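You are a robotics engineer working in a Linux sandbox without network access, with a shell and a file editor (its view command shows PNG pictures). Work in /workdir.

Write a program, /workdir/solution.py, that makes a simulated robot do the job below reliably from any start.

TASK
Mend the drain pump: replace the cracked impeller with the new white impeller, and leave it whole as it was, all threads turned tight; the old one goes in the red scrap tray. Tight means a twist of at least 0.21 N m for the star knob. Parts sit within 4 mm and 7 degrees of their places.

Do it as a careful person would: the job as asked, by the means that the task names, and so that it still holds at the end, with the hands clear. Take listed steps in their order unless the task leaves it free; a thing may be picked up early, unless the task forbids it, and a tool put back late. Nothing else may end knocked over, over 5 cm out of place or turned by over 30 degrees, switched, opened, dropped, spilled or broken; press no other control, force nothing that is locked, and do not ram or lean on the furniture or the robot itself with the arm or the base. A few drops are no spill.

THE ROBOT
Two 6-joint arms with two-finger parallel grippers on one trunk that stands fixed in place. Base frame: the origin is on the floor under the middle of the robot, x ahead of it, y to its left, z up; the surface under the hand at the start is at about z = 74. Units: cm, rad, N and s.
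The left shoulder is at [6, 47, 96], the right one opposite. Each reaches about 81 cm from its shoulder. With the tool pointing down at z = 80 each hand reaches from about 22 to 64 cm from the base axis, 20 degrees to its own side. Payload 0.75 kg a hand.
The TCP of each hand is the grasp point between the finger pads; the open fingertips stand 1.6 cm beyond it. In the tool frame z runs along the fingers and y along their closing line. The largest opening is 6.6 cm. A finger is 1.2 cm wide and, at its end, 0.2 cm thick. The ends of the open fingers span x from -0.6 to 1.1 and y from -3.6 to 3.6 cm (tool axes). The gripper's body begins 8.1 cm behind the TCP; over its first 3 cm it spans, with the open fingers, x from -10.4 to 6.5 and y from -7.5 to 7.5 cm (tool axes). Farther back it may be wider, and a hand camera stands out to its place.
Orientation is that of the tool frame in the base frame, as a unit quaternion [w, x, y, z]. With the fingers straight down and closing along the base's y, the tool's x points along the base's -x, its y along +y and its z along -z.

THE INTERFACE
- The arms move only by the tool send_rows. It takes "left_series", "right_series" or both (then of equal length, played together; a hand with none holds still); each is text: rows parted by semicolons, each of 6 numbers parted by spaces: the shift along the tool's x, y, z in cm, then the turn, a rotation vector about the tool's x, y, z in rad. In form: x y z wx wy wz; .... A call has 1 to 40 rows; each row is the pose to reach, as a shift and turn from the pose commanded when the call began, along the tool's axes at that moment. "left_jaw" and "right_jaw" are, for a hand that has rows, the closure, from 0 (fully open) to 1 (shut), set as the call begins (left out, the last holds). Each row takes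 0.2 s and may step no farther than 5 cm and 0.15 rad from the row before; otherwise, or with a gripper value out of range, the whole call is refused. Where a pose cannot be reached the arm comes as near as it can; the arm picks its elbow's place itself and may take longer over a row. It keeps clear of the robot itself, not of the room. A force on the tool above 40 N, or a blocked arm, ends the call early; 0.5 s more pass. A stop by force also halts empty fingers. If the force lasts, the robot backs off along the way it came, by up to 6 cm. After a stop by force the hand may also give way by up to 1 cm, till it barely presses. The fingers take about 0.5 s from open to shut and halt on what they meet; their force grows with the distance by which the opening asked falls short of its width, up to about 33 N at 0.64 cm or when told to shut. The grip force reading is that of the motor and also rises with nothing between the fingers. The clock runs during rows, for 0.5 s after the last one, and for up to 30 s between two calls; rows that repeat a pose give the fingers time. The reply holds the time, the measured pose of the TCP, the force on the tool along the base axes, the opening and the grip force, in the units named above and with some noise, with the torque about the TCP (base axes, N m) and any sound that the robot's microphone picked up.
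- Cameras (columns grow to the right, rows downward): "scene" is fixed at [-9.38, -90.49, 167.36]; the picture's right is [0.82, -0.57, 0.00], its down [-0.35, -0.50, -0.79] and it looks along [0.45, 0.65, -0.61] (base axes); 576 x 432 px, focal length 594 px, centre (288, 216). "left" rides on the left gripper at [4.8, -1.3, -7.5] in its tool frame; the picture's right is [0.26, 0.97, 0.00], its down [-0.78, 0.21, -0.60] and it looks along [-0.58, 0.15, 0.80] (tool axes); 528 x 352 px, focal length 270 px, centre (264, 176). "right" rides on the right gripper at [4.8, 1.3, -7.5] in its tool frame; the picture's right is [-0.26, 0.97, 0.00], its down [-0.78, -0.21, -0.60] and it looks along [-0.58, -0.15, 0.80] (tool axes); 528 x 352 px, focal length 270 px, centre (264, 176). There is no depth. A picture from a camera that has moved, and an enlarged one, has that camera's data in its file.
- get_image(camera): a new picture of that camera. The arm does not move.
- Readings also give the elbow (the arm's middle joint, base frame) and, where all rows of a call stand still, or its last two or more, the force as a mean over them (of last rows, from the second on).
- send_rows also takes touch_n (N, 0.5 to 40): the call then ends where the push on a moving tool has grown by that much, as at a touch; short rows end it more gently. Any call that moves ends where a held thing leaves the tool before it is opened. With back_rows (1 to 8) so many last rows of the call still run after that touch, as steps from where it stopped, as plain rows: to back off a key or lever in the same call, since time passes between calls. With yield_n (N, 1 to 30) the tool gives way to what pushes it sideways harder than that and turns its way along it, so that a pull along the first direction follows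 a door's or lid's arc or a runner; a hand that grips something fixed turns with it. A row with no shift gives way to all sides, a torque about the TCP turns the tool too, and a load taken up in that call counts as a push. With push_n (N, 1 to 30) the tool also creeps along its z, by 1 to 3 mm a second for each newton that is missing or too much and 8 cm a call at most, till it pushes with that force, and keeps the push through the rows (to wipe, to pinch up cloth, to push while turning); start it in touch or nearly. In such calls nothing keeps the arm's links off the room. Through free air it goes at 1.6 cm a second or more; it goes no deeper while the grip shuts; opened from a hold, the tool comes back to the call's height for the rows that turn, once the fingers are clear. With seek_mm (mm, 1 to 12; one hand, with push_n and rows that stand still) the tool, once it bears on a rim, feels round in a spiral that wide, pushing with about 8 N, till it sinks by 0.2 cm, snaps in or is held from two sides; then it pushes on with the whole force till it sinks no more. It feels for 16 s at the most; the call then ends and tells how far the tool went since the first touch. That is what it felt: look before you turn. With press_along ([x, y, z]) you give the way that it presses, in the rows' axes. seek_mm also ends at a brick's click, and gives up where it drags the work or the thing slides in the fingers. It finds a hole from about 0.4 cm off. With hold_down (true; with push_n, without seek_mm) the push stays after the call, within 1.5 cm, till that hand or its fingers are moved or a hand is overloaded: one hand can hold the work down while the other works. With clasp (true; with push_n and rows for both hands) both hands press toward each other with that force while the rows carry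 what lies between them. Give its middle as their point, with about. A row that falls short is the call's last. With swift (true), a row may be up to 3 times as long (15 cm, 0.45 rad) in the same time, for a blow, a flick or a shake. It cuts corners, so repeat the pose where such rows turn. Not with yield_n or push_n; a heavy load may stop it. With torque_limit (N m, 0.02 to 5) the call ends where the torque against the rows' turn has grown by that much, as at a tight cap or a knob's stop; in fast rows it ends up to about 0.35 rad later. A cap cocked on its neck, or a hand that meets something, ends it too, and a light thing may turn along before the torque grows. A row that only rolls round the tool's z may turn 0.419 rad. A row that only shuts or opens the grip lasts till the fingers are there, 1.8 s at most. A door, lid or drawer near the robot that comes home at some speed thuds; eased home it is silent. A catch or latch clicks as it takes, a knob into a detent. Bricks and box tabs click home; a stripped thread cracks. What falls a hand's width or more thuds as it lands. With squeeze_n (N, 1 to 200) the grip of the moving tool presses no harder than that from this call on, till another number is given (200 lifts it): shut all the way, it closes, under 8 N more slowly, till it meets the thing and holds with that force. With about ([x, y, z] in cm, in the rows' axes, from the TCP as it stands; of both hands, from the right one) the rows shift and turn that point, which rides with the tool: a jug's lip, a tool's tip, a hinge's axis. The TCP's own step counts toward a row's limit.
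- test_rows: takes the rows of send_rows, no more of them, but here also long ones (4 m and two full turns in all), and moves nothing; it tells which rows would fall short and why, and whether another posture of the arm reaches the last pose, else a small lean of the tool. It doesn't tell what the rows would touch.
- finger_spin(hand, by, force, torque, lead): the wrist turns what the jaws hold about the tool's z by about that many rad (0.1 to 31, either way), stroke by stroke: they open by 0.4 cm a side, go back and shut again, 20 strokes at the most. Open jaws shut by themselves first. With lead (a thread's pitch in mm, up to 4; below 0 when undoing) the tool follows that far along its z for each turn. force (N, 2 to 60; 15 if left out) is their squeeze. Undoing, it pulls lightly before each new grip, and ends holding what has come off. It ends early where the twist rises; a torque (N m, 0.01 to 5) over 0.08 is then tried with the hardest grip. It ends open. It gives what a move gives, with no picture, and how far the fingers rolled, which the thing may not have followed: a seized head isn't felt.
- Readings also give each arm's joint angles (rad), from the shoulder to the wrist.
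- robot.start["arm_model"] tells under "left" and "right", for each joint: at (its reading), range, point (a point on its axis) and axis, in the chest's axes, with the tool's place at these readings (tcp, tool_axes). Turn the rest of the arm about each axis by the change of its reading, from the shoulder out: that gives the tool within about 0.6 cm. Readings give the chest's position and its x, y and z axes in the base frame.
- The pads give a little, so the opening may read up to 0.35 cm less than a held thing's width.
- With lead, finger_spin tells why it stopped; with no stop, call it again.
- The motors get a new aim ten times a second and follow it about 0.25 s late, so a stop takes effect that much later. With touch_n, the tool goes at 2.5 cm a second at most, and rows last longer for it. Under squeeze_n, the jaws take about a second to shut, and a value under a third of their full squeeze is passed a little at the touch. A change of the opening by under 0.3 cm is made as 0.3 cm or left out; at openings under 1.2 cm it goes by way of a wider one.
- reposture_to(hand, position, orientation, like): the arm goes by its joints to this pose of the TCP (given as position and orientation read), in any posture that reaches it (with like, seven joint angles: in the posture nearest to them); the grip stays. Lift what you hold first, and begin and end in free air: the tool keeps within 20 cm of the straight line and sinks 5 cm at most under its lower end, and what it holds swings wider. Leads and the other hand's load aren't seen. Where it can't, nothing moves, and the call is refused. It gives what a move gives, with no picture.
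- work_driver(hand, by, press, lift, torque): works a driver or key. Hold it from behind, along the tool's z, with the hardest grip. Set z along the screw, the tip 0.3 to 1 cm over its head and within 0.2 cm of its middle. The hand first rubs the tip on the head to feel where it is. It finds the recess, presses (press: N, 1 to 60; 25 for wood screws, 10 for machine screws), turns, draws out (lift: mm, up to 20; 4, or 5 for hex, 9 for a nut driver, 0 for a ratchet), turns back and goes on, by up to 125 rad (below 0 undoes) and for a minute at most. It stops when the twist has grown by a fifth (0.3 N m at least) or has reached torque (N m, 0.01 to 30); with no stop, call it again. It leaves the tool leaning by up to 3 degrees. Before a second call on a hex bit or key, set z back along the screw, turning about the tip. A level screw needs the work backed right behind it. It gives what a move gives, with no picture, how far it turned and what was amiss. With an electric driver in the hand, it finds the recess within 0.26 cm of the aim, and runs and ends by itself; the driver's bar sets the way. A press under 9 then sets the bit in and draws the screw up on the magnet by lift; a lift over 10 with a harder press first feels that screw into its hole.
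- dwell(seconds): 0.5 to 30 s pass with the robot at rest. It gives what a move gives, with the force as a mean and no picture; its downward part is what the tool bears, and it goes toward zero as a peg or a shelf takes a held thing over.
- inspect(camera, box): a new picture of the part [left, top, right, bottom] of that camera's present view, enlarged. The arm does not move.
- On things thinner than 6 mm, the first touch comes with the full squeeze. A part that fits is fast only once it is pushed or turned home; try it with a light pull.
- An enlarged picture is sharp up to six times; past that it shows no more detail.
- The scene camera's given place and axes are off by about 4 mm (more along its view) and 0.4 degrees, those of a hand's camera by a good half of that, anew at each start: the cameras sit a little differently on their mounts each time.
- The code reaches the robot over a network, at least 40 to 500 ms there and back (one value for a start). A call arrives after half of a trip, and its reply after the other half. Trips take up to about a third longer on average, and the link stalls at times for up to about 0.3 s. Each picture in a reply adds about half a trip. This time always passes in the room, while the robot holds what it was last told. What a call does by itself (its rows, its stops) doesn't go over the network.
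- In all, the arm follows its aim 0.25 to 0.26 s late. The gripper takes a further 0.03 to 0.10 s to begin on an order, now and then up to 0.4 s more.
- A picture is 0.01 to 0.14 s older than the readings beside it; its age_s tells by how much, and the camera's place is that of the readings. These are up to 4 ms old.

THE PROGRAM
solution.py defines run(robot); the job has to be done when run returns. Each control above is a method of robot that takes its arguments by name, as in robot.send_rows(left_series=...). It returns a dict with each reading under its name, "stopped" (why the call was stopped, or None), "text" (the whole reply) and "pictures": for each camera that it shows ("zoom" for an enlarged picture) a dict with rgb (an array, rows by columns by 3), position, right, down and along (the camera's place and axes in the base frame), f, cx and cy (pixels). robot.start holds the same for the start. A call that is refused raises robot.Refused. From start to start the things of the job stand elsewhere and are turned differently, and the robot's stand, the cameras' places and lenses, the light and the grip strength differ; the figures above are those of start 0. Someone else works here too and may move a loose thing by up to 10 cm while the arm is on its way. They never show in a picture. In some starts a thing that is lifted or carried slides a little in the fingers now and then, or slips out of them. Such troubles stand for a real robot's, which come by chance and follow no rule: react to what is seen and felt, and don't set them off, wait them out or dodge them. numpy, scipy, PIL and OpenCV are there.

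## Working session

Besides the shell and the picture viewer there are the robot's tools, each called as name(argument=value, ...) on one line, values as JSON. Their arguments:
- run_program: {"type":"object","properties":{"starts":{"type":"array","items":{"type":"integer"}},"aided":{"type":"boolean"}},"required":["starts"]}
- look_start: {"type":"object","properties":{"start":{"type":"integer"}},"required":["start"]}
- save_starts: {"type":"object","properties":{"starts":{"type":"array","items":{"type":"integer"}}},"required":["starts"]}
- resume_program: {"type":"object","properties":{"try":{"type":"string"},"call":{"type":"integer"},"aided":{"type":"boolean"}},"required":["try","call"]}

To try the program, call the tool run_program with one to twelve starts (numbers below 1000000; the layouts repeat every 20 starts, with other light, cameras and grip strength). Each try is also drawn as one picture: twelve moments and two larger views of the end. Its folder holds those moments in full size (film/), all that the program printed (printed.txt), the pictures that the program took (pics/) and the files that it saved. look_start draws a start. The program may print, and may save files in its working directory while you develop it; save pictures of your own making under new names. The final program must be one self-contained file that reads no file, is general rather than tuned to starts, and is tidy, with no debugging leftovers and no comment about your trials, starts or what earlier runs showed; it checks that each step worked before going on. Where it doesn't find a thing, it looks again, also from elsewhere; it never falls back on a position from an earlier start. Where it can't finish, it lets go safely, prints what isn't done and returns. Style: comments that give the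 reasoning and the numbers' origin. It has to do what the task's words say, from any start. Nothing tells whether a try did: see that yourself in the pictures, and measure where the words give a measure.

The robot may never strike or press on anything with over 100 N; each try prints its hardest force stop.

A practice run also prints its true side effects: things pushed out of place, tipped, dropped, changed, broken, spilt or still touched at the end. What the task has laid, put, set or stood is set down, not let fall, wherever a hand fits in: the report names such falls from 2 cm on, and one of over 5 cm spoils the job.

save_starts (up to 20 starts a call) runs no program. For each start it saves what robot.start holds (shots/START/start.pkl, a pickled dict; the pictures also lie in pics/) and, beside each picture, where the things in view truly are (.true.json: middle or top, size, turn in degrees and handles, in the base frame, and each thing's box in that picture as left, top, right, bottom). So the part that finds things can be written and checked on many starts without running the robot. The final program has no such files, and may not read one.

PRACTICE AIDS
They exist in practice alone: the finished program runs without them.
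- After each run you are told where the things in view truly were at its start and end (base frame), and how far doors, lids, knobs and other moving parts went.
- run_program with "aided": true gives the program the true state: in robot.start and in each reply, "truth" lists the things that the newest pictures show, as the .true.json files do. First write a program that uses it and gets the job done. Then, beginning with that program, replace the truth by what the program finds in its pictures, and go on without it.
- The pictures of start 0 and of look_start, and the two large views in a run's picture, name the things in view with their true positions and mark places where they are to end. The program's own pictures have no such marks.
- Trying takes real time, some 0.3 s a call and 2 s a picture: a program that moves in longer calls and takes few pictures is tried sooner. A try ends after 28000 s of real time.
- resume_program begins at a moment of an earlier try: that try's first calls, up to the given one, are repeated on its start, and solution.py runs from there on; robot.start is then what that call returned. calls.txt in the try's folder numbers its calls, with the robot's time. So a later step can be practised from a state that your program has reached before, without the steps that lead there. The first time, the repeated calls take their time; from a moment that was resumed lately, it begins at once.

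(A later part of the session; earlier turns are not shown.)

```bash
cd /workdir && grep -E "STEP|mounted|roll|over seat" runs/022_start6/log.txt | cut -c1-130 | head -70; grep -l "left the tool" runs/*/log.txt runs/*/printed.txt 2>/dev/null
```

```text
=== STEP 0 finding the pump cpu 0
=== STEP 1 bringing the pump within easy reach cpu 5
=== STEP 2 unscrewing the first knob cpu 6
      mounted first knob True 0.84/97 [-0.01 -0.01 -0.12] y37.7 t0.4
      mounted first knob True 0.79/127 [ 0.   -0.03 -0.08] y37.7 t0.1
   #56 r roll -4.19 False t 136.0 [ 33.65 -20.6   85.  ] gap 3.07 F [-1.3  0.   1.1] M [-0.08, 0.1, -0.06] q6 -2.463
      mounted first knob True 0.84/177 [-0.01 -0.02 -0.04] y37.0 t0.4
   #62 r roll -4.19 False t 150.7 [ 33.65 -20.62  85.14] gap 3.14 F [-2.3 -1.2  3.7] M [0.03, 0.09, -0.07] q6 -2.445
      mounted first knob True 0.83/177 [-0.01 -0.01  0.08] y35.6 t0.5
   #69 r roll -4.19 False t 167.5 [ 33.61 -20.67  85.2 ] gap 3.14 F [-2.5 -2.3  2.5] M [0.09, -0.04, -0.08] q6 -2.431
      mounted first knob True 0.84/179 [-0.02 -0.02  0.08] y35.0 t0.8
   #75 r roll -4.19 False t 182.4 [ 33.58 -20.63  85.25] gap 3.14 F [-0.9 -0.6  2. ] M [0.13, 0.07, -0.09] q6 -2.417
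      mounted first knob True 0.85/178 [-0.02 -0.02  0.14] y34.0 t0.8
   #81 r roll -4.19 False t 197.3 [ 33.62 -20.64  85.34] gap 3.14 F [-1.2 -0.1  1.5] M [0.1, 0.01, -0.03] q6 -2.416
      mounted first knob True 0.84/178 [-0.02 -0.01  0.21] y33.8 t0.9
   #87 r roll -4.19 False t 211.8 [ 33.65 -20.62  85.38] gap 3.14 F [0.  0.7 2.4] M [0.1, -0.02, -0.07] q6 -2.402
      mounted first knob True 0.81/177 [-0.02 -0.02  0.29] y33.1 t0.7
   #93 r roll -4.19 False t 226.3 [ 33.58 -20.63  85.46] gap 3.14 F [-0.2  0.   2.9] M [0.02, 0.04, -0.06] q6 -2.391
      mounted first knob True 0.85/178 [-0.02  0.    0.37] y32.2 t0.9
   #100 r roll -4.19 False t 242.7 [ 33.7  -20.68  85.61] gap 3.14 F [-0.2  0.7  1.6] M [-0.03, 0.12, -0.1] q6 -2.370
      mounted first knob True 0.84/177 [-0.03 -0.03  0.4 ] y31.4 t0.7
   #106 r roll -4.19 False t 257.4 [ 33.59 -20.62  85.59] gap 3.14 F [-2.1 -0.4  0. ] M [0.12, 0.05, -0.03] q6 -2.368
      mounted first knob True 0.85/173 [-0.03 -0.02  0.48] y31.1 t0.7
   #112 r roll -4.19 False t 271.9 [ 33.68 -20.67  85.68] gap 3.14 F [-0.3 -0.6  0. ] M [-0.01, -0.01, -0.07] q6 -2.356
      mounted first knob True 0.84/177 [-0.01  0.    0.49] y32.6 t0.7
   #118 r roll -4.19 False t 286.5 [ 33.61 -20.66  85.67] gap 3.14 F [-0.4 -1.   1.3] M [-0.07, 0.03, -0.02] q6 -2.384
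      over seat [-0.09 -0.01  1.45] y-87.5 t0.8
=== STEP 3 unscrewing the second knob cpu 9
      mounted second knob True 0.78/109 [-0.  0. -0.] y38.9 t0.2
      mounted second knob True 0.74/146 [ 0.    0.   -0.03] y37.1 t0.4
   #145 r roll -4.19 False t 347.9 [33.83 -9.27 85.12] gap 3.07 F [-1.1 -1.5 -0.4] M [0.28, 0.1, -0.1] q6 -2.265
      mounted second knob True 0.83/175 [-0.    0.    0.07] y36.6 t0.2
   #154 r roll -4.19 False t 367.7 [33.88 -9.19 85.35] gap 3.14 F [-2.4 -1.2  0.4] M [-0.13, 0.08, -0.07] q6 -2.260
      mounted second knob True 0.82/174 [-0.01 -0.    0.12] y36.0 t0.1
   #160 r roll -4.19 False t 381.8 [33.92 -9.25 85.23] gap 3.14 F [-0.7 -0.9 -0.3] M [0.05, -0.07, -0.03] q6 -2.255
      mounted second knob True 0.81/177 [-0.01 -0.    0.19] y35.5 t0.1
   #166 r roll -4.19 False t 396.0 [33.83 -9.28 85.36] gap 3.14 F [-1.  -1.4  1.1] M [0.05, -0.04, -0.08] q6 -2.250
      mounted second knob True 0.83/176 [-0.01 -0.01  0.27] y35.1 t0.0
   #173 r roll -4.19 False t 412.2 [33.83 -9.2  85.44] gap 3.14 F [-0.3 -0.3  1.1] M [-0.01, 0.08, -0.11] q6 -2.234
      mounted second knob True 0.83/176 [-0.02  0.    0.32] y34.3 t0.1
   #179 r roll -4.19 False t 426.2 [33.93 -9.24 85.52] gap 3.14 F [0.4 0.4 2.3] M [-0.13, 0.1, -0.06] q6 -2.225
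      mounted second knob True 0.84/176 [-0.02 -0.    0.4 ] y33.5 t0.1
   #185 r roll -4.19 False t 440.1 [33.77 -9.17 85.6 ] gap 3.14 F [-0.6 -2.1  2.6] M [-0.08, 0.07, -0.06] q6 -2.208
      mounted second knob True 0.82/178 [-0.01 -0.    0.49] y33.3 t0.1
   #192 r roll -4.19 False t 456.2 [33.9  -9.25 85.61] gap 3.14 F [-1.1 -1.5 -0.1] M [-0.01, 0.02, -0.09] q6 -2.215
      mounted second knob True 0.85/175 [-0.02 -0.01  0.5 ] y32.7 t0.2
   #199 r roll -4.19 False t 472.3 [33.75 -9.16 85.7 ] gap 3.14 F [-1.8 -1.4  0.5] M [-0.02, 0.03, -0.07] q6 -2.203
      mounted second knob True 0.82/180 [-0.01  0.    0.61] y32.4 t0.1
   #206 r roll -4.19 False t 488.4 [33.83 -9.18 85.73] gap 3.14 F [-0.5 -0.9  0.2] M [0.03, -0.01, -0.05] q6 -2.194
      mounted second knob True 0.84/176 [-0.02  0.03  0.58] y32.1 t0.1
   #212 r roll -4.19 False t 502.0 [33.81 -9.19 85.76] gap 3.14 F [-0.5  1.   0.6] M [-0.1, 0.11, 0.0] q6 -2.182
      over seat [-0.12  0.    1.27] y-87.5 t0.9
=== STEP 4 lifting off the housing cpu 11
      mounted housing True 0.77/529 [-0.02 -0.01  0.04] y0.0 t0.1
      mounted housing True 0.82/605 [-0.02 -0.    0.04] y-0.0 t0.0
      over seat [0.18 0.14 3.69] y-0.0 t0.3
=== STEP 5 lifting off the lint guard cpu 12
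      mounted lint guard True 0.93/481 [-0.03 -0.    0.04] y-0.1 t0.2
      mounted lint guard True 0.92/610 [-0.03  0.    0.04] y-0.2 t0.3
      over seat [0.25 0.1  3.81] y-0.1 t0.3
runs/014_start14/log.txt
```

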